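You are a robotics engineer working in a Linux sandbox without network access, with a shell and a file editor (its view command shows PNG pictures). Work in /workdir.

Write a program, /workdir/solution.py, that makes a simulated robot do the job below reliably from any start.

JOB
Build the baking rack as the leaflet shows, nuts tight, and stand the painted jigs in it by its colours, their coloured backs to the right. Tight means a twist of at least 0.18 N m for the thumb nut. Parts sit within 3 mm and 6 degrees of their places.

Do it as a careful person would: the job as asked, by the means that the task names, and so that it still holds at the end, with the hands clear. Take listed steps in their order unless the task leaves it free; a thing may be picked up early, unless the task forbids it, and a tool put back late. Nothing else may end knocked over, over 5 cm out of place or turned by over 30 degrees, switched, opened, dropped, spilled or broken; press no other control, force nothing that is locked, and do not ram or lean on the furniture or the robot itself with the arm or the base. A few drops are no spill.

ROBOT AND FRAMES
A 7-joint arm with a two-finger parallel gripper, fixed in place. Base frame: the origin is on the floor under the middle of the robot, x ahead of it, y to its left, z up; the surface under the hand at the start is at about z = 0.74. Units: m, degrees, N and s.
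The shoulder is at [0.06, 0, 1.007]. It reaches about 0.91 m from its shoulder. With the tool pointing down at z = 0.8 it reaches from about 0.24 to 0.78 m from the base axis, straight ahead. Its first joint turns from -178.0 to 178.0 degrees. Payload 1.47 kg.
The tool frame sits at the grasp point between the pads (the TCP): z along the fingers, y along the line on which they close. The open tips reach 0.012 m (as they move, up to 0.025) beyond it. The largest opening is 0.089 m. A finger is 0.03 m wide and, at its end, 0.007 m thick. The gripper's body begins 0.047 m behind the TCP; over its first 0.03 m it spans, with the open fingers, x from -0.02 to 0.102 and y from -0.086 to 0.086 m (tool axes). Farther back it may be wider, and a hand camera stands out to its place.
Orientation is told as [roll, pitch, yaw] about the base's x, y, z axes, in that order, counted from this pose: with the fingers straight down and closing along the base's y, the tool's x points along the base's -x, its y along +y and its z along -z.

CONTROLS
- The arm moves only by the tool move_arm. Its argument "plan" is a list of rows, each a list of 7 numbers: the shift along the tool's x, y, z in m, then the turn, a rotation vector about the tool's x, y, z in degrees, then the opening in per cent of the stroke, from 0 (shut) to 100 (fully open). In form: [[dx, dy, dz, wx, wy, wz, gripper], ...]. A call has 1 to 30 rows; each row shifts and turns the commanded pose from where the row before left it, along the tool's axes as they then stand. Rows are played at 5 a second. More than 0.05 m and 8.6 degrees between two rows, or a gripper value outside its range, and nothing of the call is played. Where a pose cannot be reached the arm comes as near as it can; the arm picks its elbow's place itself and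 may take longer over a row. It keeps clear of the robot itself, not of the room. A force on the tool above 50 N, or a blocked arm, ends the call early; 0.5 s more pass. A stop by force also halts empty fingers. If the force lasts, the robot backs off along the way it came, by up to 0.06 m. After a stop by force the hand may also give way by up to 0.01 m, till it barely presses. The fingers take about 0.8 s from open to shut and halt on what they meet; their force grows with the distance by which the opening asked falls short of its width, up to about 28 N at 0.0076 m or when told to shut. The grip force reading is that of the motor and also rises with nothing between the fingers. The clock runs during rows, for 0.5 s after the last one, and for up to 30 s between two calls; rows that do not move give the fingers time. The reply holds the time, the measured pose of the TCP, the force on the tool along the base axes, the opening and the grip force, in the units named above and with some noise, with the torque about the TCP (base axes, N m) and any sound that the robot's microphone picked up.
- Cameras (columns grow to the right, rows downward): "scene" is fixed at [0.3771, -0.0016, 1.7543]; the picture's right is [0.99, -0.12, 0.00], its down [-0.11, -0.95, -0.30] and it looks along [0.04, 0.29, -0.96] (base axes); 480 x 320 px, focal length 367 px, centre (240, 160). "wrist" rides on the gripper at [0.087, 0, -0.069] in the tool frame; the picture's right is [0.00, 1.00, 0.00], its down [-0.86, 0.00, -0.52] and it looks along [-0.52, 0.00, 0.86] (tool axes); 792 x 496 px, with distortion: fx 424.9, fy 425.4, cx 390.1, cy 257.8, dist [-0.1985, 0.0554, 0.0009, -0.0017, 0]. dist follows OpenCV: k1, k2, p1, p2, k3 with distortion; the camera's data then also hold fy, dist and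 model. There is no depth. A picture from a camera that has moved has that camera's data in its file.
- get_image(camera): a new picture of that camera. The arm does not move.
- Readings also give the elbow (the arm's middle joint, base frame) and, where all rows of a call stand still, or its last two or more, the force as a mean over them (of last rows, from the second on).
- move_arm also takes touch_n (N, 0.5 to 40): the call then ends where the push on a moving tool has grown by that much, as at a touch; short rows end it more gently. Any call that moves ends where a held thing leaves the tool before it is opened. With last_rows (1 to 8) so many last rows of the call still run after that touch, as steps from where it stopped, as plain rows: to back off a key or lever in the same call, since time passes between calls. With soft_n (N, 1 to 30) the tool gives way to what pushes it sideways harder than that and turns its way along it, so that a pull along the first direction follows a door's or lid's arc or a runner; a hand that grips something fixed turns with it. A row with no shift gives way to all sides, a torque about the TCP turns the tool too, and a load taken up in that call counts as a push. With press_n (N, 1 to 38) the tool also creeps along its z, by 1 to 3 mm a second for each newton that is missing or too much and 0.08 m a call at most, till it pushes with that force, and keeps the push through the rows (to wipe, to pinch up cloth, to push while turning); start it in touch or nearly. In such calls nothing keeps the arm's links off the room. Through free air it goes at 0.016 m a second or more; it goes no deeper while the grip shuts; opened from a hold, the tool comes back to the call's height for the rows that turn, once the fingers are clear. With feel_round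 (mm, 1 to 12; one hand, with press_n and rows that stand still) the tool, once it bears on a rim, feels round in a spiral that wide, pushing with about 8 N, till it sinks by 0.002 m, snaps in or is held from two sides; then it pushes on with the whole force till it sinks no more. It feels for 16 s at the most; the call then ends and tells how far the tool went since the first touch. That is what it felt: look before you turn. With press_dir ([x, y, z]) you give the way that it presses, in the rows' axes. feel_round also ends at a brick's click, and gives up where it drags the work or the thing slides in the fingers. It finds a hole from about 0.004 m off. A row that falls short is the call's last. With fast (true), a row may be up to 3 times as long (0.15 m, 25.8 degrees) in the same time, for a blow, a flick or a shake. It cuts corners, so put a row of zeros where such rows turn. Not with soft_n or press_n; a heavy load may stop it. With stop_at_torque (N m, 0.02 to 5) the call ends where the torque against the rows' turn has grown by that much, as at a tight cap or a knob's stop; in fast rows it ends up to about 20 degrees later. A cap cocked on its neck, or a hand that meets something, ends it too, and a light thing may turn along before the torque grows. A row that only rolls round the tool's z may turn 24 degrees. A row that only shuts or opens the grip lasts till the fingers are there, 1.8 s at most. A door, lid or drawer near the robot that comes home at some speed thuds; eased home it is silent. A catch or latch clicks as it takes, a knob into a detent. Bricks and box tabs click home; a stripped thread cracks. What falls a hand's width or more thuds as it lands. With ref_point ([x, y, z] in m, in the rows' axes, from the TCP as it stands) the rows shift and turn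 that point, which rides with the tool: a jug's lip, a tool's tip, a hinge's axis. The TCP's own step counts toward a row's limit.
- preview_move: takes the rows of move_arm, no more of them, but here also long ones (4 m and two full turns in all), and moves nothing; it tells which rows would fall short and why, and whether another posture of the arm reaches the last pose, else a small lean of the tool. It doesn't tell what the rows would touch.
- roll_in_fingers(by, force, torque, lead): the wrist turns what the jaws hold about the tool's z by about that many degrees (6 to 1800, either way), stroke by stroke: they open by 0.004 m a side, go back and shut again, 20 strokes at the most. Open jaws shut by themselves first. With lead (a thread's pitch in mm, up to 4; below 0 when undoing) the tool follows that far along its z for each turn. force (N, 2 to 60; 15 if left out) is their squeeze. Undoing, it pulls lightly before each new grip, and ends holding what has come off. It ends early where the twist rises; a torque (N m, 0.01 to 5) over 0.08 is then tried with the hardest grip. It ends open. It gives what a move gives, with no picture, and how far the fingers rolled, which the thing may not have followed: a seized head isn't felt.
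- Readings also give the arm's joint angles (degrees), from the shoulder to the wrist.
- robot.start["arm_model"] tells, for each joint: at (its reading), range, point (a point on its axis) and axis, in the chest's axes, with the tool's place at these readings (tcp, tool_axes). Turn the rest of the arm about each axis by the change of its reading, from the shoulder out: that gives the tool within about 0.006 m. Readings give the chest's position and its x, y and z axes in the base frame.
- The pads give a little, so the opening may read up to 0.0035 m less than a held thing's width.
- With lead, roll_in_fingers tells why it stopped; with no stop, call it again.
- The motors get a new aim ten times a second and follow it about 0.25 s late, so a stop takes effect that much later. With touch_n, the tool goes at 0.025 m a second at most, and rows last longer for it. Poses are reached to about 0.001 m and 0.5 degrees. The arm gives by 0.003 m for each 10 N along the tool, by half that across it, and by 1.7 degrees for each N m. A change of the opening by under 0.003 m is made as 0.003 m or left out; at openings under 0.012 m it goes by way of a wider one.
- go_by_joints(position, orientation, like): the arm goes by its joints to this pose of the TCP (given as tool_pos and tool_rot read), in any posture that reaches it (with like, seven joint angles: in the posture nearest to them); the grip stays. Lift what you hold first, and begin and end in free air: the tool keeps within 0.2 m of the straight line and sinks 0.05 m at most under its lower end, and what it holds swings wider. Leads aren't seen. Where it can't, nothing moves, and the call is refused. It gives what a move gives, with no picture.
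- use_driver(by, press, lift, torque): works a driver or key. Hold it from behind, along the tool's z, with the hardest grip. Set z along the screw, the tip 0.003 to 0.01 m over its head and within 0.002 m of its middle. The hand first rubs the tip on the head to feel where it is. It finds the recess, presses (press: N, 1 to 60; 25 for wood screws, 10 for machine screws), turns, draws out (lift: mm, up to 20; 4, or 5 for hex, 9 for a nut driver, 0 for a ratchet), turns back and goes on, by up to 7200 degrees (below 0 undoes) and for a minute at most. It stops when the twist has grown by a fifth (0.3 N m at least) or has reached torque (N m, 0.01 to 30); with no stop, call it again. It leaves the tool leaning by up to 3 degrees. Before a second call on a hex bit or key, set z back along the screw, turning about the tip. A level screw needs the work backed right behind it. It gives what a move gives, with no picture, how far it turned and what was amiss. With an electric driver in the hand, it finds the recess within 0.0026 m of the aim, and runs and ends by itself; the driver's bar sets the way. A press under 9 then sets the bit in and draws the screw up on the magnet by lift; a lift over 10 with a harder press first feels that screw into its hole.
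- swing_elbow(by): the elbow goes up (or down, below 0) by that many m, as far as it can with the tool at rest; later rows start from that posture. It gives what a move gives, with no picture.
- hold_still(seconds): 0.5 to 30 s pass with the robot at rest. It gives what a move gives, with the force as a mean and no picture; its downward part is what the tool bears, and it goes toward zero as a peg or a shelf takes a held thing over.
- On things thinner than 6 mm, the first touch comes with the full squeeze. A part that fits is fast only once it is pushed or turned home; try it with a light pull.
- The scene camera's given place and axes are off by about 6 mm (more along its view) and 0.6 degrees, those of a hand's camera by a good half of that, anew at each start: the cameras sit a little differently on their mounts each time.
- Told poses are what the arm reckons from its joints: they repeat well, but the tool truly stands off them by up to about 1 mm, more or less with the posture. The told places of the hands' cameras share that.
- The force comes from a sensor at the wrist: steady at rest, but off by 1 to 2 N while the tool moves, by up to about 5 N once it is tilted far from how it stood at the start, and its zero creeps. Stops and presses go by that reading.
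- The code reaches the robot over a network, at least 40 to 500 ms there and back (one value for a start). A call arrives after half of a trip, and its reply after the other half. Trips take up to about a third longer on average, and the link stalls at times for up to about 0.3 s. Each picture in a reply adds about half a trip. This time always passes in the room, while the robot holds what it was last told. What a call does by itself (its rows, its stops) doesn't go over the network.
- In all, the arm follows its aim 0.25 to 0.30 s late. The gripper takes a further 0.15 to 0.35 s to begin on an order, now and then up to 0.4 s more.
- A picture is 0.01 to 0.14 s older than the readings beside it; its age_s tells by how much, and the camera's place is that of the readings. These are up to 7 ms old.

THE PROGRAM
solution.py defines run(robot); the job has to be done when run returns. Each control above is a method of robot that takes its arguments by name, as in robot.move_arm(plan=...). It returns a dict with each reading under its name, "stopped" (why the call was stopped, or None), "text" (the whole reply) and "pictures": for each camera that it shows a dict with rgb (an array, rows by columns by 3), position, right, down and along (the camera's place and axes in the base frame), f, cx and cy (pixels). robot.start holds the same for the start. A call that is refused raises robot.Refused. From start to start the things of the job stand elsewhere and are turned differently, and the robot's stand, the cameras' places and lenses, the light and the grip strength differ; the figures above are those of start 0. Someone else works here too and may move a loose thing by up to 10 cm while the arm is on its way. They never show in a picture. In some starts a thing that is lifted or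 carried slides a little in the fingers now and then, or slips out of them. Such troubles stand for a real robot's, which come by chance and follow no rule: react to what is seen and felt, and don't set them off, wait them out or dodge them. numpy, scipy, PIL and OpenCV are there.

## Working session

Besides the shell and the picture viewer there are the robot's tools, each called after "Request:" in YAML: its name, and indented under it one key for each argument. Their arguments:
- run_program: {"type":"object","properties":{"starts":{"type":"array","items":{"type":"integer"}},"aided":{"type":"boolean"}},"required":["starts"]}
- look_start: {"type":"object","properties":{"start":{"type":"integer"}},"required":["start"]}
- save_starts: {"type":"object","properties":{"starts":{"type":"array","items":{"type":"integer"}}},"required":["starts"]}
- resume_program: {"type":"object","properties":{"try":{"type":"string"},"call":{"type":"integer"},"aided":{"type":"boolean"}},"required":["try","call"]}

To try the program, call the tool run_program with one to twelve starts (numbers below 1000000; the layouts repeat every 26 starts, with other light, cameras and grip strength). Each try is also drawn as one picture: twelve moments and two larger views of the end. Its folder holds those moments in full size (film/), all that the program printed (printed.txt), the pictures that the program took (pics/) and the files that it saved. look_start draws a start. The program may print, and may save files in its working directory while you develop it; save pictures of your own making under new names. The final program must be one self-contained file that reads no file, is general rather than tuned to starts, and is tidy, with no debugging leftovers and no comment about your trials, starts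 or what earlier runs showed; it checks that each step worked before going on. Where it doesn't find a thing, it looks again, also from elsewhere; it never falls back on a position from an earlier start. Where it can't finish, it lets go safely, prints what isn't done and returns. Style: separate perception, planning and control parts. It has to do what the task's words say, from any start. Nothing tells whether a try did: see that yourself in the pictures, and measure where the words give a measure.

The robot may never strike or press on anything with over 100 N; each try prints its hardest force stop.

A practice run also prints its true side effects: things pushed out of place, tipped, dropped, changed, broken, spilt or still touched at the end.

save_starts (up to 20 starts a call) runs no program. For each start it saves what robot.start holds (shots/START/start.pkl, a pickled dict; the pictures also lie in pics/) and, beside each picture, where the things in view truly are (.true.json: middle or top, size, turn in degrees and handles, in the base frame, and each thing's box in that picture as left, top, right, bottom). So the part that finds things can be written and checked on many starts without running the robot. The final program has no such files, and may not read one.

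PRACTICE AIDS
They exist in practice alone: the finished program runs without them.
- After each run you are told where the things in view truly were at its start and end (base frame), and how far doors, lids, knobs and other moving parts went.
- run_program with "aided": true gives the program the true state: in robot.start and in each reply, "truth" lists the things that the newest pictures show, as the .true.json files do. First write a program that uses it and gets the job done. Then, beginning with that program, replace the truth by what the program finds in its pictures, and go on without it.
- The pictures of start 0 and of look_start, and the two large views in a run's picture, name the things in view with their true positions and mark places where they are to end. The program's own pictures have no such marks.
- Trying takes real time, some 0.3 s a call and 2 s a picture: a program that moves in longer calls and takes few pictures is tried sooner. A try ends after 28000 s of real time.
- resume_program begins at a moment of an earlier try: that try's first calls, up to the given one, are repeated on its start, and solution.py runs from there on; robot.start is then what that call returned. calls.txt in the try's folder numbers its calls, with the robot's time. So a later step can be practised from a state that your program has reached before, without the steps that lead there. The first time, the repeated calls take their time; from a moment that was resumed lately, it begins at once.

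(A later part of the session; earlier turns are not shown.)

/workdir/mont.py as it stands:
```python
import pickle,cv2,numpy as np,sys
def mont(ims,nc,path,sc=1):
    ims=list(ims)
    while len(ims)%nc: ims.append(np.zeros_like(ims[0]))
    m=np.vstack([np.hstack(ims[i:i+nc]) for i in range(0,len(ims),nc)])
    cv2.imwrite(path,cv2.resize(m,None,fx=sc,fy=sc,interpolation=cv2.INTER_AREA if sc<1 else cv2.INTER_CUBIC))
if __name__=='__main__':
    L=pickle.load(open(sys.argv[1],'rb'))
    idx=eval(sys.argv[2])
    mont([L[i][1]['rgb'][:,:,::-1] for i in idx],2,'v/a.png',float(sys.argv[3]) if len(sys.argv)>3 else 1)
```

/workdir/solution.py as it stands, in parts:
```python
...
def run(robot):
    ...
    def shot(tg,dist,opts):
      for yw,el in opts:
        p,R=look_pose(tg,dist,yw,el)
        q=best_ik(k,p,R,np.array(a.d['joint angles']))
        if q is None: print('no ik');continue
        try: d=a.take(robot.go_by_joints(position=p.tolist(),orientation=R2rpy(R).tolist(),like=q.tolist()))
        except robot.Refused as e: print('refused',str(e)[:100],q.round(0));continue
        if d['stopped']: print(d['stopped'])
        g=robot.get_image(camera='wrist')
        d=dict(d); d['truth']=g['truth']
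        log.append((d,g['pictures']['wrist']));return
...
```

Request:
run_program:
  starts: [4,5,6,7,8,9,10,11,12,13,14,15]
  aided: true

```text
start 4: the program ran to its end; ended at 66 s after 40 calls; force stops 0; side effects: none; picture: runs/007_start4/film.png
truly, at the start (base frame, m): baking stand middle [0.598, 0.259, 0.779], turned -44.0 degrees; slotted bar middle [0.425, 0.06, 0.754], turned 133.0 degrees; short spacer middle [0.729, -0.09, 0.752], turned 151.0 degrees; short spacer middle [0.662, -0.141, 0.752], turned -92.0 degrees; slotted bar middle [0.526, 0.147, 0.754], turned -52.0 degrees; long spacer middle [0.554, -0.078, 0.765], turned -81.0 degrees; long spacer middle [0.561, -0.015, 0.765], turned 78.0 degrees; blue bait fish jig middle [0.442, 0.344, 0.784], turned -45.0 degrees; bronze bait fish jig middle [0.293, 0.313, 0.745], turned 157.0 degrees; pink bait fish jig middle [0.499, 0.428, 0.745], turned 83.0 degrees; bronze bait fish jig middle [0.379, 0.343, 0.784], turned -45.0 degrees; blue bait fish jig middle [0.306, 0.173, 0.745], turned -119.0 degrees; bronze bait fish jig middle [0.49, 0.507, 0.745], turned 80.0 degrees; green bait fish jig middle [0.41, 0.312, 0.784], turned -45.0 degrees; pink bait fish jig middle [0.269, 0.279, 0.747], turned -54.0 degrees; green bait fish jig middle [0.411, 0.375, 0.784], turned -45.0 degrees
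truly, at the end (base frame, m): baking stand middle [0.598, 0.259, 0.779], turned -44.0 degrees; slotted bar middle [0.425, 0.06, 0.754], turned 133.0 degrees; short spacer middle [0.729, -0.09, 0.752], turned 151.0 degrees; slotted bar middle [0.526, 0.147, 0.754], turned -52.0 degrees; long spacer middle [0.554, -0.078, 0.765], turned -81.0 degrees; long spacer middle [0.561, -0.015, 0.765], turned 78.0 degrees; blue bait fish jig middle [0.442, 0.344, 0.784], turned -45.0 degrees; bronze bait fish jig middle [0.293, 0.313, 0.745], turned 157.0 degrees; pink bait fish jig middle [0.499, 0.428, 0.745], turned 83.0 degrees; bronze bait fish jig middle [0.379, 0.343, 0.784], turned -45.0 degrees; blue bait fish jig middle [0.306, 0.173, 0.745], turned -119.0 degrees; bronze bait fish jig middle [0.49, 0.507, 0.745], turned 80.0 degrees; green bait fish jig middle [0.41, 0.312, 0.784], turned -45.0 degrees; pink bait fish jig middle [0.269, 0.279, 0.747], turned -54.0 degrees; green bait fish jig middle [0.411, 0.375, 0.784], turned -45.0 degrees; bronze bait fish jig middle [0.377, 0.279, 0.784], turned -45.0 degrees

start 5: the program ran to its end; ended at 58 s after 38 calls; force stops 0; side effects: none; picture: runs/007_start5/film.png
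truly, at the start (base frame, m): baking stand middle [0.555, 0.251, 0.779], turned -45.0 degrees; slotted bar middle [0.435, 0.078, 0.754], turned 133.0 degrees; short spacer middle [0.434, 0.008, 0.752], turned -154.0 degrees; short spacer middle [0.641, 0.048, 0.764], turned 88.0 degrees; slotted bar middle [0.47, 0.16, 0.754], turned -45.0 degrees; long spacer middle [0.774, 0.071, 0.765], turned 39.0 degrees; long spacer middle [0.505, 0.068, 0.765], turned 70.0 degrees; blue bait fish jig middle [0.407, 0.379, 0.784], turned -45.0 degrees; bronze bait fish jig middle [0.277, 0.369, 0.745], turned -62.0 degrees; pink bait fish jig middle [0.489, 0.388, 0.745], turned -44.0 degrees; bronze bait fish jig middle [0.343, 0.378, 0.784], turned -45.0 degrees; blue bait fish jig middle [0.241, 0.216, 0.745], turned -153.0 degrees; bronze bait fish jig middle [0.495, 0.541, 0.745], turned -124.0 degrees; green bait fish jig middle [0.374, 0.347, 0.784], turned -45.0 degrees; pink bait fish jig middle [0.247, 0.283, 0.745], turned -136.0 degrees; green bait fish jig middle [0.341, 0.421, 0.745], turned -25.0 degrees
truly, at the end (base frame, m): baking stand middle [0.555, 0.251, 0.779], turned -45.0 degrees; slotted bar middle [0.435, 0.078, 0.754], turned 133.0 degrees; short spacer middle [0.641, 0.048, 0.764], turned 88.0 degrees; slotted bar middle [0.47, 0.16, 0.754], turned -45.0 degrees; long spacer middle [0.774, 0.071, 0.765], turned 39.0 degrees; long spacer middle [0.505, 0.068, 0.765], turned 70.0 degrees; blue bait fish jig middle [0.407, 0.379, 0.784], turned -45.0 degrees; bronze bait fish jig middle [0.277, 0.369, 0.745], turned -62.0 degrees; pink bait fish jig middle [0.489, 0.388, 0.745], turned -44.0 degrees; bronze bait fish jig middle [0.343, 0.378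, 0.784], turned -45.0 degrees; blue bait fish jig middle [0.241, 0.216, 0.745], turned -153.0 degrees; bronze bait fish jig middle [0.495, 0.541, 0.745], turned -124.0 degrees; green bait fish jig middle [0.374, 0.347, 0.784], turned -45.0 degrees; pink bait fish jig middle [0.247, 0.283, 0.745], turned -136.0 degrees; green bait fish jig middle [0.341, 0.421, 0.745], turned -25.0 degrees; bronze bait fish jig middle [0.35, 0.256, 0.745], turned -21.0 degrees

start 6: the program ran to its end; ended at 54 s after 38 calls; force stops 0; side effects: none; picture: runs/007_start6/film.png
truly, at the start (base frame, m): baking stand middle [0.592, 0.316, 0.779], turned 137.0 degrees; slotted bar middle [0.443, 0.154, 0.754], turned -63.0 degrees; short spacer middle [0.769, 0.233, 0.752], turned -20.0 degrees; short spacer middle [0.523, 0.238, 0.752], turned -124.0 degrees; slotted bar middle [0.505, 0.195, 0.754], turned -45.0 degrees; long spacer middle [0.722, 0.095, 0.777], turned 139.0 degrees; long spacer middle [0.663, 0.171, 0.765], turned -33.0 degrees; blue bait fish jig middle [0.442, 0.415, 0.785], turned -45.0 degrees; bronze bait fish jig middle [0.346, 0.381, 0.784], turned -45.0 degrees; pink bait fish jig middle [0.548, 0.459, 0.754], turned 13.0 degrees; bronze bait fish jig middle [0.379, 0.413, 0.784], turned -45.0 degrees; blue bait fish jig middle [0.345, 0.317, 0.785], turned -45.0 degrees; bronze bait fish jig middle [0.515, 0.576, 0.745], turned -63.0 degrees; green bait fish jig middle [0.41, 0.382, 0.785], turned -45.0 degrees; pink bait fish jig middle [0.274, 0.365, 0.745], turned 160.0 degrees; green bait fish jig middle [0.411, 0.446, 0.784], turned -45.0 degrees
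truly, at the end (base frame, m): baking stand middle [0.592, 0.316, 0.779], turned 137.0 degrees; slotted bar middle [0.443, 0.154, 0.754], turned -63.0 degrees; short spacer middle [0.769, 0.233, 0.752], turned -20.0 degrees; short spacer middle [0.523, 0.238, 0.752], turned -124.0 degrees; slotted bar middle [0.505, 0.195, 0.754], turned -45.0 degrees; long spacer middle [0.722, 0.095, 0.777], turned 139.0 degrees; long spacer middle [0.663, 0.171, 0.765], turned -33.0 degrees; blue bait fish jig middle [0.442, 0.415, 0.785], turned -45.0 degrees; bronze bait fish jig middle [0.346, 0.381, 0.784], turned -45.0 degrees; pink bait fish jig middle [0.548, 0.459, 0.754], turned 13.0 degrees; bronze bait fish jig middle [0.379, 0.413, 0.784], turned -45.0 degrees; blue bait fish jig middle [0.345, 0.317, 0.785], turned -45.0 degrees; bronze bait fish jig middle [0.515, 0.576, 0.745], turned -63.0 degrees; green bait fish jig middle [0.41, 0.382, 0.785], turned -45.0 degrees; pink bait fish jig middle [0.274, 0.365, 0.745], turned 160.0 degrees; green bait fish jig middle [0.411, 0.446, 0.784], turned -45.0 degrees

start 7: the program ran to its end; ended at 56 s after 40 calls; force stops 0; side effects: none; picture: runs/007_start7/film.png
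truly, at the start (base frame, m): baking stand middle [0.626, 0.392, 0.779], turned -45.0 degrees; slotted bar middle [0.443, 0.25, 0.754], turned -47.0 degrees; short spacer middle [0.696, 0.445, 0.752], turned 165.0 degrees; short spacer middle [0.862, 0.22, 0.752], turned 113.0 degrees; slotted bar middle [0.492, 0.301, 0.754], turned -37.0 degrees; long spacer middle [0.643, 0.1, 0.765], turned 31.0 degrees; long spacer middle [0.793, 0.252, 0.777], turned 42.0 degrees; blue bait fish jig middle [0.478, 0.521, 0.784], turned -45.0 degrees; bronze bait fish jig middle [0.333, 0.522, 0.745], turned 89.0 degrees; pink bait fish jig middle [0.51, 0.553, 0.784], turned -45.0 degrees; bronze bait fish jig middle [0.414, 0.519, 0.784], turned -45.0 degrees; blue bait fish jig middle [0.331, 0.352, 0.745], turned -43.0 degrees; bronze bait fish jig middle [0.491, 0.651, 0.745], turned -37.0 degrees; green bait fish jig middle [0.445, 0.488, 0.784], turned -45.0 degrees; pink bait fish jig middle [0.307, 0.443, 0.745], turned 1.0 degrees; green bait fish jig middle [0.403, 0.553, 0.745], turned -25.0 degrees
truly, at the end (base frame, m): baking stand middle [0.626, 0.392, 0.779], turned -45.0 degrees; slotted bar middle [0.443, 0.25, 0.754], turned -47.0 degrees; short spacer middle [0.696, 0.445, 0.752], turned 165.0 degrees; short spacer middle [0.862, 0.22, 0.752], turned 113.0 degrees; slotted bar middle [0.492, 0.301, 0.754], turned -37.0 degrees; long spacer middle [0.643, 0.1, 0.765], turned 31.0 degrees; long spacer middle [0.793, 0.252, 0.777], turned 42.0 degrees; blue bait fish jig middle [0.478, 0.521, 0.784], turned -45.0 degrees; bronze bait fish jig middle [0.333, 0.522, 0.745], turned 89.0 degrees; pink bait fish jig middle [0.51, 0.553, 0.784], turned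 -45.0 degrees; bronze bait fish jig middle [0.414, 0.519, 0.784], turned -45.0 degrees; blue bait fish jig middle [0.331, 0.352, 0.745], turned -43.0 degrees; bronze bait fish jig middle [0.491, 0.651, 0.745], turned -37.0 degrees; green bait fish jig middle [0.445, 0.488, 0.784], turned -45.0 degrees; pink bait fish jig middle [0.307, 0.443, 0.745], turned 1.0 degrees; green bait fish jig middle [0.403, 0.553, 0.745], turned -25.0 degrees
no ik
no ik
no ik
no ik
no ik
no ik
no ik

start 8: the program ran to its end; ended at 57 s after 38 calls; force stops 0; side effects: none; picture: runs/007_start8/film.png
truly, at the start (base frame, m): baking stand middle [0.661, 0.286, 0.779], turned -45.0 degrees; slotted bar middle [0.552, 0.159, 0.754], turned -46.0 degrees; short spacer middle [0.532, 0.092, 0.752], turned -48.0 degrees; short spacer middle [0.911, 0.19, 0.752], turned 82.0 degrees; slotted bar middle [0.593, 0.194, 0.754], turned -42.0 degrees; long spacer middle [0.772, 0.308, 0.765], turned -70.0 degrees; long spacer middle [0.874, 0.061, 0.765], turned -34.0 degrees; blue bait fish jig middle [0.513, 0.415, 0.784], turned -45.0 degrees; bronze bait fish jig middle [0.417, 0.381, 0.784], turned -45.0 degrees; pink bait fish jig middle [0.587, 0.448, 0.745], turned 37.0 degrees; bronze bait fish jig middle [0.43, 0.445, 0.745], turned -59.0 degrees; blue bait fish jig middle [0.367, 0.27, 0.745], turned -133.0 degrees; bronze bait fish jig middle [0.483, 0.529, 0.745], turned 127.0 degrees; green bait fish jig middle [0.48, 0.382, 0.784], turned -45.0 degrees; pink bait fish jig middle [0.347, 0.398, 0.745], turned 71.0 degrees; green bait fish jig middle [0.482, 0.446, 0.784], turned -45.0 degrees
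truly, at the end (base frame, m): baking stand middle [0.661, 0.286, 0.779], turned -45.0 degrees; slotted bar middle [0.552, 0.159, 0.754], turned -46.0 degrees; short spacer middle [0.532, 0.092, 0.752], turned -48.0 degrees; short spacer middle [0.911, 0.19, 0.752], turned 82.0 degrees; slotted bar middle [0.593, 0.194, 0.754], turned -42.0 degrees; long spacer middle [0.772, 0.308, 0.765], turned -70.0 degrees; long spacer middle [0.874, 0.061, 0.765], turned -34.0 degrees; blue bait fish jig middle [0.513, 0.415, 0.784], turned -45.0 degrees; bronze bait fish jig middle [0.417, 0.381, 0.784], turned -45.0 degrees; pink bait fish jig middle [0.587, 0.448, 0.745], turned 37.0 degrees; bronze bait fish jig middle [0.43, 0.445, 0.745], turned -59.0 degrees; blue bait fish jig middle [0.367, 0.27, 0.745], turned -133.0 degrees; bronze bait fish jig middle [0.483, 0.529, 0.745], turned 127.0 degrees; green bait fish jig middle [0.48, 0.382, 0.784], turned -45.0 degrees; pink bait fish jig middle [0.347, 0.398, 0.745], turned 71.0 degrees; green bait fish jig middle [0.482, 0.446, 0.784], turned -45.0 degrees
no ik
no ik
no ik
no ik
no ik

start 9: the program ran to its end; ended at 73 s after 38 calls; force stops 0; side effects: none; picture: runs/007_start9/film.png
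truly, at the start (base frame, m): baking stand middle [0.661, 0.216, 0.779], turned -45.0 degrees; slotted bar middle [0.535, 0.072, 0.754], turned 143.0 degrees; short spacer middle [0.852, -0.02, 0.747], turned -137.0 degrees; short spacer middle [0.909, 0.001, 0.752], turned -33.0 degrees; slotted bar middle [0.576, 0.137, 0.754], turned -43.0 degrees; long spacer middle [0.926, 0.082, 0.765], turned 45.0 degrees; long spacer middle [0.835, 0.17, 0.765], turned -10.0 degrees; blue bait fish jig middle [0.514, 0.345, 0.784], turned -45.0 degrees; bronze bait fish jig middle [0.381, 0.322, 0.745], turned 148.0 degrees; pink bait fish jig middle [0.591, 0.367, 0.745], turned 1.0 degrees; bronze bait fish jig middle [0.449, 0.343, 0.784], turned -45.0 degrees; blue bait fish jig middle [0.335, 0.163, 0.743], turned -177.0 degrees; bronze bait fish jig middle [0.514, 0.408, 0.784], turned -45.0 degrees; green bait fish jig middle [0.524, 0.317, 0.771], turned -178.0 degrees; pink bait fish jig middle [0.368, 0.243, 0.745], turned 46.0 degrees; green bait fish jig middle [0.482, 0.375, 0.784], turned -45.0 degrees
truly, at the end (base frame, m): baking stand middle [0.661, 0.216, 0.779], turned -45.0 degrees; slotted bar middle [0.535, 0.072, 0.754], turned 143.0 degrees; short spacer middle [0.852, -0.02, 0.747], turned -137.0 degrees; short spacer middle [0.909, 0.001, 0.752], turned -33.0 degrees; slotted bar middle [0.576, 0.137, 0.754], turned -43.0 degrees; long spacer middle [0.926, 0.082, 0.765], turned 45.0 degrees; long spacer middle [0.835, 0.17, 0.765], turned -10.0 degrees; blue bait fish jig middle [0.514, 0.345, 0.784], turned -45.0 degrees; bronze bait fish jig middle [0.381, 0.322, 0.745], turned 148.0 degrees; pink bait fish jig middle [0.591, 0.367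, 0.745], turned 1.0 degrees; bronze bait fish jig middle [0.449, 0.343, 0.784], turned -45.0 degrees; blue bait fish jig middle [0.335, 0.163, 0.743], turned -177.0 degrees; bronze bait fish jig middle [0.514, 0.408, 0.784], turned -45.0 degrees; green bait fish jig middle [0.524, 0.317, 0.771], turned -178.0 degrees; pink bait fish jig middle [0.368, 0.243, 0.745], turned 46.0 degrees; green bait fish jig middle [0.482, 0.375, 0.784], turned -45.0 degrees
no ik
no ik
no ik
no ik
no ik
no ik
no ik
no ik
no ik
no ik
no ik
no ik
no ik
no ik
no ik
no ik

start 10: the program ran to its end; ended at 77 s after 40 calls; force stops 0; side effects: none; picture: runs/007_start10/film.png
truly, at the start (base frame, m): baking stand middle [0.636, 0.308, 0.779], turned -42.0 degrees; slotted bar middle [0.43, 0.221, 0.754], turned -44.0 degrees; short spacer middle [0.631, 0.121, 0.752], turned 154.0 degrees; short spacer middle [0.535, 0.061, 0.752], turned 114.0 degrees; slotted bar middle [0.524, 0.223, 0.754], turned -42.0 degrees; long spacer middle [0.821, 0.234, 0.765], turned 49.0 degrees; long spacer middle [0.827, 0.075, 0.765], turned 113.0 degrees; blue bait fish jig middle [0.556, 0.453, 0.746], turned 18.0 degrees; bronze bait fish jig middle [0.349, 0.458, 0.745], turned -117.0 degrees; pink bait fish jig middle [0.609, 0.454, 0.745], turned -119.0 degrees; bronze bait fish jig middle [0.427, 0.5, 0.745], turned -42.0 degrees; blue bait fish jig middle [0.504, 0.404, 0.745], turned 135.0 degrees; bronze bait fish jig middle [0.52, 0.551, 0.745], turned -150.0 degrees; green bait fish jig middle [0.445, 0.418, 0.785], turned -45.0 degrees; pink bait fish jig middle [0.349, 0.384, 0.785], turned -45.0 degrees; green bait fish jig middle [0.46, 0.564, 0.745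], turned 103.0 degrees
truly, at the end (base frame, m): baking stand middle [0.636, 0.308, 0.779], turned -42.0 degrees; slotted bar middle [0.43, 0.221, 0.754], turned -44.0 degrees; short spacer middle [0.631, 0.121, 0.752], turned 154.0 degrees; slotted bar middle [0.524, 0.223, 0.754], turned -42.0 degrees; long spacer middle [0.821, 0.234, 0.765], turned 49.0 degrees; long spacer middle [0.827, 0.075, 0.765], turned 113.0 degrees; blue bait fish jig middle [0.556, 0.453, 0.746], turned 18.0 degrees; bronze bait fish jig middle [0.349, 0.458, 0.745], turned -117.0 degrees; pink bait fish jig middle [0.609, 0.454, 0.745], turned -119.0 degrees; bronze bait fish jig middle [0.427, 0.5, 0.745], turned -42.0 degrees; blue bait fish jig middle [0.504, 0.404, 0.745], turned 135.0 degrees; bronze bait fish jig middle [0.52, 0.551, 0.745], turned -150.0 degrees; green bait fish jig middle [0.445, 0.418, 0.785], turned -45.0 degrees; pink bait fish jig middle [0.349, 0.384, 0.785], turned -45.0 degrees; green bait fish jig middle [0.46, 0.564, 0.745], turned 103.0 degrees; bronze bait fish jig middle [0.412, 0.385, 0.785], turned -45.0 degrees
no ik
no ik
no ik
no ik
no ik
no ik
no ik

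start 11: the program ran to its end; ended at 64 s after 40 calls; force stops 0; side effects: none; picture: runs/007_start11/film.png
truly, at the start (base frame, m): baking stand middle [0.571, 0.399, 0.779], turned -43.0 degrees; slotted bar middle [0.424, 0.276, 0.754], turned -41.0 degrees; short spacer middle [0.753, 0.129, 0.752], turned 87.0 degrees; short spacer middle [0.544, 0.182, 0.752], turned 59.0 degrees; slotted bar middle [0.47, 0.301, 0.754], turned -45.0 degrees; long spacer middle [0.588, 0.038, 0.765], turned -110.0 degrees; long spacer middle [0.47, 0.163, 0.765], turned -130.0 degrees; blue bait fish jig middle [0.407, 0.521, 0.784], turned -45.0 degrees; bronze bait fish jig middle [0.288, 0.518, 0.745], turned 127.0 degrees; pink bait fish jig middle [0.472, 0.574, 0.745], turned 52.0 degrees; bronze bait fish jig middle [0.343, 0.519, 0.784], turned -45.0 degrees; blue bait fish jig middle [0.256, 0.377, 0.745], turned 58.0 degrees; bronze bait fish jig middle [0.358, 0.604, 0.745], turned 135.0 degrees; green bait fish jig middle [0.374, 0.488, 0.784], turned -45.0 degrees; pink bait fish jig middle [0.225, 0.41, 0.745], turned -114.0 degrees; green bait fish jig middle [0.332, 0.561, 0.745], turned -65.0 degrees
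truly, at the end (base frame, m): baking stand middle [0.571, 0.399, 0.779], turned -43.0 degrees; slotted bar middle [0.424, 0.276, 0.754], turned -41.0 degrees; short spacer middle [0.753, 0.129, 0.752], turned 87.0 degrees; short spacer middle [0.544, 0.182, 0.752], turned 59.0 degrees; slotted bar middle [0.47, 0.301, 0.754], turned -45.0 degrees; long spacer middle [0.588, 0.038, 0.765], turned -110.0 degrees; long spacer middle [0.47, 0.163, 0.765], turned -130.0 degrees; blue bait fish jig middle [0.407, 0.521, 0.784], turned -45.0 degrees; bronze bait fish jig middle [0.288, 0.518, 0.745], turned 127.0 degrees; pink bait fish jig middle [0.472, 0.574, 0.745], turned 52.0 degrees; bronze bait fish jig middle [0.343, 0.519, 0.784], turned -45.0 degrees; blue bait fish jig middle [0.256, 0.377, 0.745], turned 58.0 degrees; bronze bait fish jig middle [0.358, 0.604, 0.745], turned 135.0 degrees; green bait fish jig middle [0.374, 0.488, 0.784], turned -45.0 degrees; pink bait fish jig middle [0.225, 0.41, 0.745], turned -114.0 degrees; green bait fish jig middle [0.332, 0.561, 0.745], turned -65.0 degrees

start 12: the program ran to its end; ended at 66 s after 40 calls; force stops 0; side effects: none; picture: runs/007_start12/film.png
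truly, at the start (base frame, m): baking stand middle [0.547, 0.309, 0.779], turned -45.0 degrees; slotted bar middle [0.391, 0.153, 0.754], turned -40.0 degrees; short spacer middle [0.579, 0.418, 0.752], turned 50.0 degrees; short spacer middle [0.792, 0.196, 0.747], turned -46.0 degrees; slotted bar middle [0.463, 0.25, 0.754], turned -49.0 degrees; long spacer middle [0.723, 0.272, 0.765], turned 34.0 degrees; long spacer middle [0.482, 0.161, 0.765], turned -5.0 degrees; blue bait fish jig middle [0.452, 0.426, 0.745], turned -29.0 degrees; bronze bait fish jig middle [0.311, 0.416, 0.784], turned -45.0 degrees; pink bait fish jig middle [0.498, 0.491, 0.745], turned -116.0 degrees; bronze bait fish jig middle [0.303, 0.478, 0.746], turned 104.0 degrees; blue bait fish jig middle [0.262, 0.306, 0.745], turned -179.0 degrees; bronze bait fish jig middle [0.491, 0.554, 0.746], turned -6.0 degrees; green bait fish jig middle [0.374, 0.418, 0.784], turned -45.0 degrees; pink bait fish jig middle [0.233, 0.407, 0.745], turned 11.0 degrees; green bait fish jig middle [0.347, 0.506, 0.745], turned -67.0 degrees
truly, at the end (base frame, m): baking stand middle [0.547, 0.309, 0.779], turned -45.0 degrees; slotted bar middle [0.391, 0.153, 0.754], turned -40.0 degrees; short spacer middle [0.579, 0.418, 0.752], turned 50.0 degrees; short spacer middle [0.792, 0.196, 0.747], turned -46.0 degrees; slotted bar middle [0.463, 0.25, 0.754], turned -49.0 degrees; long spacer middle [0.723, 0.272, 0.765], turned 34.0 degrees; long spacer middle [0.482, 0.161, 0.765], turned -5.0 degrees; blue bait fish jig middle [0.452, 0.426, 0.745], turned -29.0 degrees; bronze bait fish jig middle [0.311, 0.416, 0.784], turned -45.0 degrees; pink bait fish jig middle [0.498, 0.491, 0.745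], turned -116.0 degrees; bronze bait fish jig middle [0.303, 0.478, 0.746], turned 104.0 degrees; blue bait fish jig middle [0.262, 0.306, 0.745], turned -179.0 degrees; bronze bait fish jig middle [0.491, 0.554, 0.746], turned -6.0 degrees; green bait fish jig middle [0.374, 0.418, 0.784], turned -45.0 degrees; pink bait fish jig middle [0.233, 0.407, 0.745], turned 11.0 degrees; green bait fish jig middle [0.347, 0.506, 0.745], turned -67.0 degrees
no ik

start 13: the program ran to its end; ended at 75 s after 38 calls; force stops 0; side effects: none; picture: runs/007_start13/film.png
truly, at the start (base frame, m): baking stand middle [0.59, 0.216, 0.779], turned -45.0 degrees; slotted bar middle [0.463, 0.033, 0.754], turned 147.0 degrees; short spacer middle [0.488, 0.161, 0.752], turned 98.0 degrees; short spacer middle [0.579, -0.052, 0.752], turned -105.0 degrees; slotted bar middle [0.479, 0.101, 0.754], turned 137.0 degrees; long spacer middle [0.862, 0.026, 0.765], turned 29.0 degrees; long spacer middle [0.541, 0.087, 0.765], turned 69.0 degrees; blue bait fish jig middle [0.441, 0.392, 0.784], turned -50.0 degrees; bronze bait fish jig middle [0.342, 0.367, 0.784], turned -50.0 degrees; pink bait fish jig middle [0.533, 0.381, 0.746], turned 10.0 degrees; bronze bait fish jig middle [0.377, 0.396, 0.784], turned -50.0 degrees; blue bait fish jig middle [0.329, 0.185, 0.745], turned 133.0 degrees; bronze bait fish jig middle [0.59, 0.568, 0.745], turned 95.0 degrees; green bait fish jig middle [0.455, 0.227, 0.747], turned -63.0 degrees; pink bait fish jig middle [0.242, 0.248, 0.745], turned -140.0 degrees; green bait fish jig middle [0.413, 0.426, 0.784], turned -50.0 degrees
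truly, at the end (base frame, m): baking stand middle [0.59, 0.216, 0.779], turned -45.0 degrees; slotted bar middle [0.463, 0.033, 0.754], turned 147.0 degrees; short spacer middle [0.488, 0.161, 0.752], turned 98.0 degrees; slotted bar middle [0.479, 0.101, 0.754], turned 137.0 degrees; long spacer middle [0.862, 0.026, 0.765], turned 29.0 degrees; long spacer middle [0.541, 0.087, 0.765], turned 69.0 degrees; blue bait fish jig middle [0.441, 0.392, 0.784], turned -50.0 degrees; bronze bait fish jig middle [0.342, 0.367, 0.784], turned -50.0 degrees; pink bait fish jig middle [0.533, 0.381, 0.746], turned 10.0 degrees; bronze bait fish jig middle [0.377, 0.396, 0.784], turned -50.0 degrees; blue bait fish jig middle [0.329, 0.185, 0.745], turned 133.0 degrees; green bait fish jig middle [0.455, 0.227, 0.747], turned -63.0 degrees; pink bait fish jig middle [0.242, 0.248, 0.745], turned -140.0 degrees; green bait fish jig middle [0.413, 0.426, 0.784], turned -50.0 degrees; bronze bait fish jig middle [0.37, 0.333, 0.784], turned -50.0 degrees; thumb nut middle [0.622, -0.016, 0.759], turned -45.0 degrees
no ik
no ik
no ik
no ik
no ik
no ik

start 14: the program ran to its end; ended at 64 s after 40 calls; force stops 0; side effects: none; picture: runs/007_start14/film.png
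truly, at the start (base frame, m): baking stand middle [0.59, 0.216, 0.779], turned -45.0 degrees; slotted bar middle [0.488, 0.104, 0.754], turned -54.0 degrees; short spacer middle [0.791, -0.023, 0.752], turned -94.0 degrees; short spacer middle [0.599, 0.014, 0.752], turned -145.0 degrees; slotted bar middle [0.436, 0.064, 0.754], turned 138.0 degrees; long spacer middle [0.767, 0.146, 0.765], turned 118.0 degrees; long spacer middle [0.677, 0.25, 0.765], turned 19.0 degrees; blue bait fish jig middle [0.442, 0.344, 0.784], turned -45.0 degrees; bronze bait fish jig middle [0.346, 0.31, 0.784], turned -45.0 degrees; pink bait fish jig middle [0.534, 0.389, 0.745], turned 45.0 degrees; bronze bait fish jig middle [0.371, 0.374, 0.745], turned -34.0 degrees; blue bait fish jig middle [0.393, 0.232, 0.745], turned 145.0 degrees; bronze bait fish jig middle [0.474, 0.444, 0.745], turned -96.0 degrees; green bait fish jig middle [0.41, 0.312, 0.784], turned -45.0 degrees; pink bait fish jig middle [0.294, 0.305, 0.745], turned -56.0 degrees; green bait fish jig middle [0.393, 0.424, 0.745], turned 96.0 degrees
truly, at the end (base frame, m): baking stand middle [0.59, 0.216, 0.779], turned -45.0 degrees; slotted bar middle [0.488, 0.104, 0.754], turned -54.0 degrees; short spacer middle [0.791, -0.023, 0.752], turned -94.0 degrees; short spacer middle [0.599, 0.014, 0.752], turned -145.0 degrees; slotted bar middle [0.436, 0.064, 0.754], turned 138.0 degrees; long spacer middle [0.767, 0.146, 0.765], turned 118.0 degrees; long spacer middle [0.677, 0.25, 0.765], turned 19.0 degrees; blue bait fish jig middle [0.442, 0.344, 0.784], turned -45.0 degrees; bronze bait fish jig middle [0.346, 0.31, 0.784], turned -45.0 degrees; pink bait fish jig middle [0.534, 0.389, 0.745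], turned 45.0 degrees; bronze bait fish jig middle [0.371, 0.374, 0.745], turned -34.0 degrees; blue bait fish jig middle [0.393, 0.232, 0.745], turned 145.0 degrees; bronze bait fish jig middle [0.474, 0.444, 0.745], turned -96.0 degrees; green bait fish jig middle [0.41, 0.312, 0.784], turned -45.0 degrees; pink bait fish jig middle [0.294, 0.305, 0.745], turned -56.0 degrees; green bait fish jig middle [0.393, 0.424, 0.745], turned 96.0 degrees
no ik
no ik

start 15: the program ran to its end; ended at 67 s after 40 calls; force stops 0; side effects: none; picture: runs/007_start15/film.png
truly, at the start (base frame, m): baking stand middle [0.476, 0.329, 0.779], turned -44.0 degrees; slotted bar middle [0.309, 0.192, 0.754], turned -46.0 degrees; short spacer middle [0.394, 0.066, 0.752], turned -151.0 degrees; short spacer middle [0.516, -0.006, 0.752], turned 135.0 degrees; slotted bar middle [0.407, 0.233, 0.754], turned -51.0 degrees; long spacer middle [0.445, 0.013, 0.765], turned 59.0 degrees; long spacer middle [0.461, 0.083, 0.765], turned 102.0 degrees; blue bait fish jig middle [0.336, 0.45, 0.784], turned -45.0 degrees; bronze bait fish jig middle [0.209, 0.436, 0.745], turned -55.0 degrees; pink bait fish jig middle [0.377, 0.534, 0.745], turned 58.0 degrees; bronze bait fish jig middle [0.237, 0.449, 0.747], turned -33.0 degrees; blue bait fish jig middle [0.289, 0.324, 0.745], turned -31.0 degrees; bronze bait fish jig middle [0.338, 0.514, 0.784], turned -45.0 degrees; green bait fish jig middle [0.304, 0.418, 0.784], turned -45.0 degrees; pink bait fish jig middle [0.157, 0.305, 0.745], turned 95.0 degrees; green bait fish jig middle [0.273, 0.507, 0.745], turned -53.0 degrees
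truly, at the end (base frame, m): baking stand middle [0.476, 0.329, 0.779], turned -44.0 degrees; short spacer middle [0.516, -0.006, 0.752], turned 135.0 degrees; blue bait fish jig middle [0.336, 0.45, 0.784], turned -45.0 degrees; bronze bait fish jig middle [0.209, 0.436, 0.745], turned -55.0 degrees; pink bait fish jig middle [0.377, 0.534, 0.745], turned 58.0 degrees; bronze bait fish jig middle [0.237, 0.449, 0.747], turned -33.0 degrees; blue bait fish jig middle [0.289, 0.324, 0.745], turned -31.0 degrees; bronze bait fish jig middle [0.338, 0.514, 0.784], turned -45.0 degrees; green bait fish jig middle [0.304, 0.418, 0.784], turned -45.0 degrees; pink bait fish jig middle [0.157, 0.305, 0.745], turned 95.0 degrees; green bait fish jig middle [0.273, 0.507, 0.745], turned -53.0 degrees; bronze bait fish jig middle [0.271, 0.385, 0.784], turned -45.0 degrees; thumb nut middle [0.537, 0.116, 0.759], turned -41.0 degrees; thumb nut middle [0.489, 0.036, 0.747], turned -108.0 degrees; thumb nut middle [0.576, 0.16, 0.759], turned -41.0 degrees; thumb nut middle [0.653, 0.07, 0.747], turned -55.0 degrees
```

```bash
cd /workdir; ls -l --time-style=full-iso runs/007*/log.pkl runs/007*/solution.py | awk '{print $7,$9}' | cut -c1-8,19- | tr '\n' ' '
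```

```text
12:26:31 runs/007_start10/log.pkl 12:24:42 runs/007_start10/solution.py 12:27:00 runs/007_start11/log.pkl 12:25:14 runs/007_start11/solution.py 12:27:21 runs/007_start12/log.pkl 12:25:49 runs/007_start12/solution.py 12:26:33 runs/007_start13/log.pkl 12:24:41 runs/007_start13/solution.py 12:26:57 runs/007_start14/log.pkl 12:25:12 runs/007_start14/solution.py 12:27:02 runs/007_start15/log.pkl 12:25:14 runs/007_start15/solution.py 12:27:25 runs/007_start4/log.pkl 12:25:52 runs/007_start4/solution.py 12:26:17 runs/007_start5/log.pkl 12:24:40 runs/007_start5/solution.py 12:27:12 runs/007_start6/log.pkl 12:25:46 runs/007_start6/solution.py 12:27:17 runs/007_start7/log.pkl 12:25:49 runs/007_start7/solution.py 12:26:50 runs/007_start8/log.pkl 12:25:11 runs/007_start8/solution.py 12:26:28 runs/007_start9/log.pkl 12:24:39 runs/007_start9/solution.py 
```

```bash
cd /workdir; sed -i "s/print('no ik');continue/continue/" solution.py
```

```text
(no output)
```

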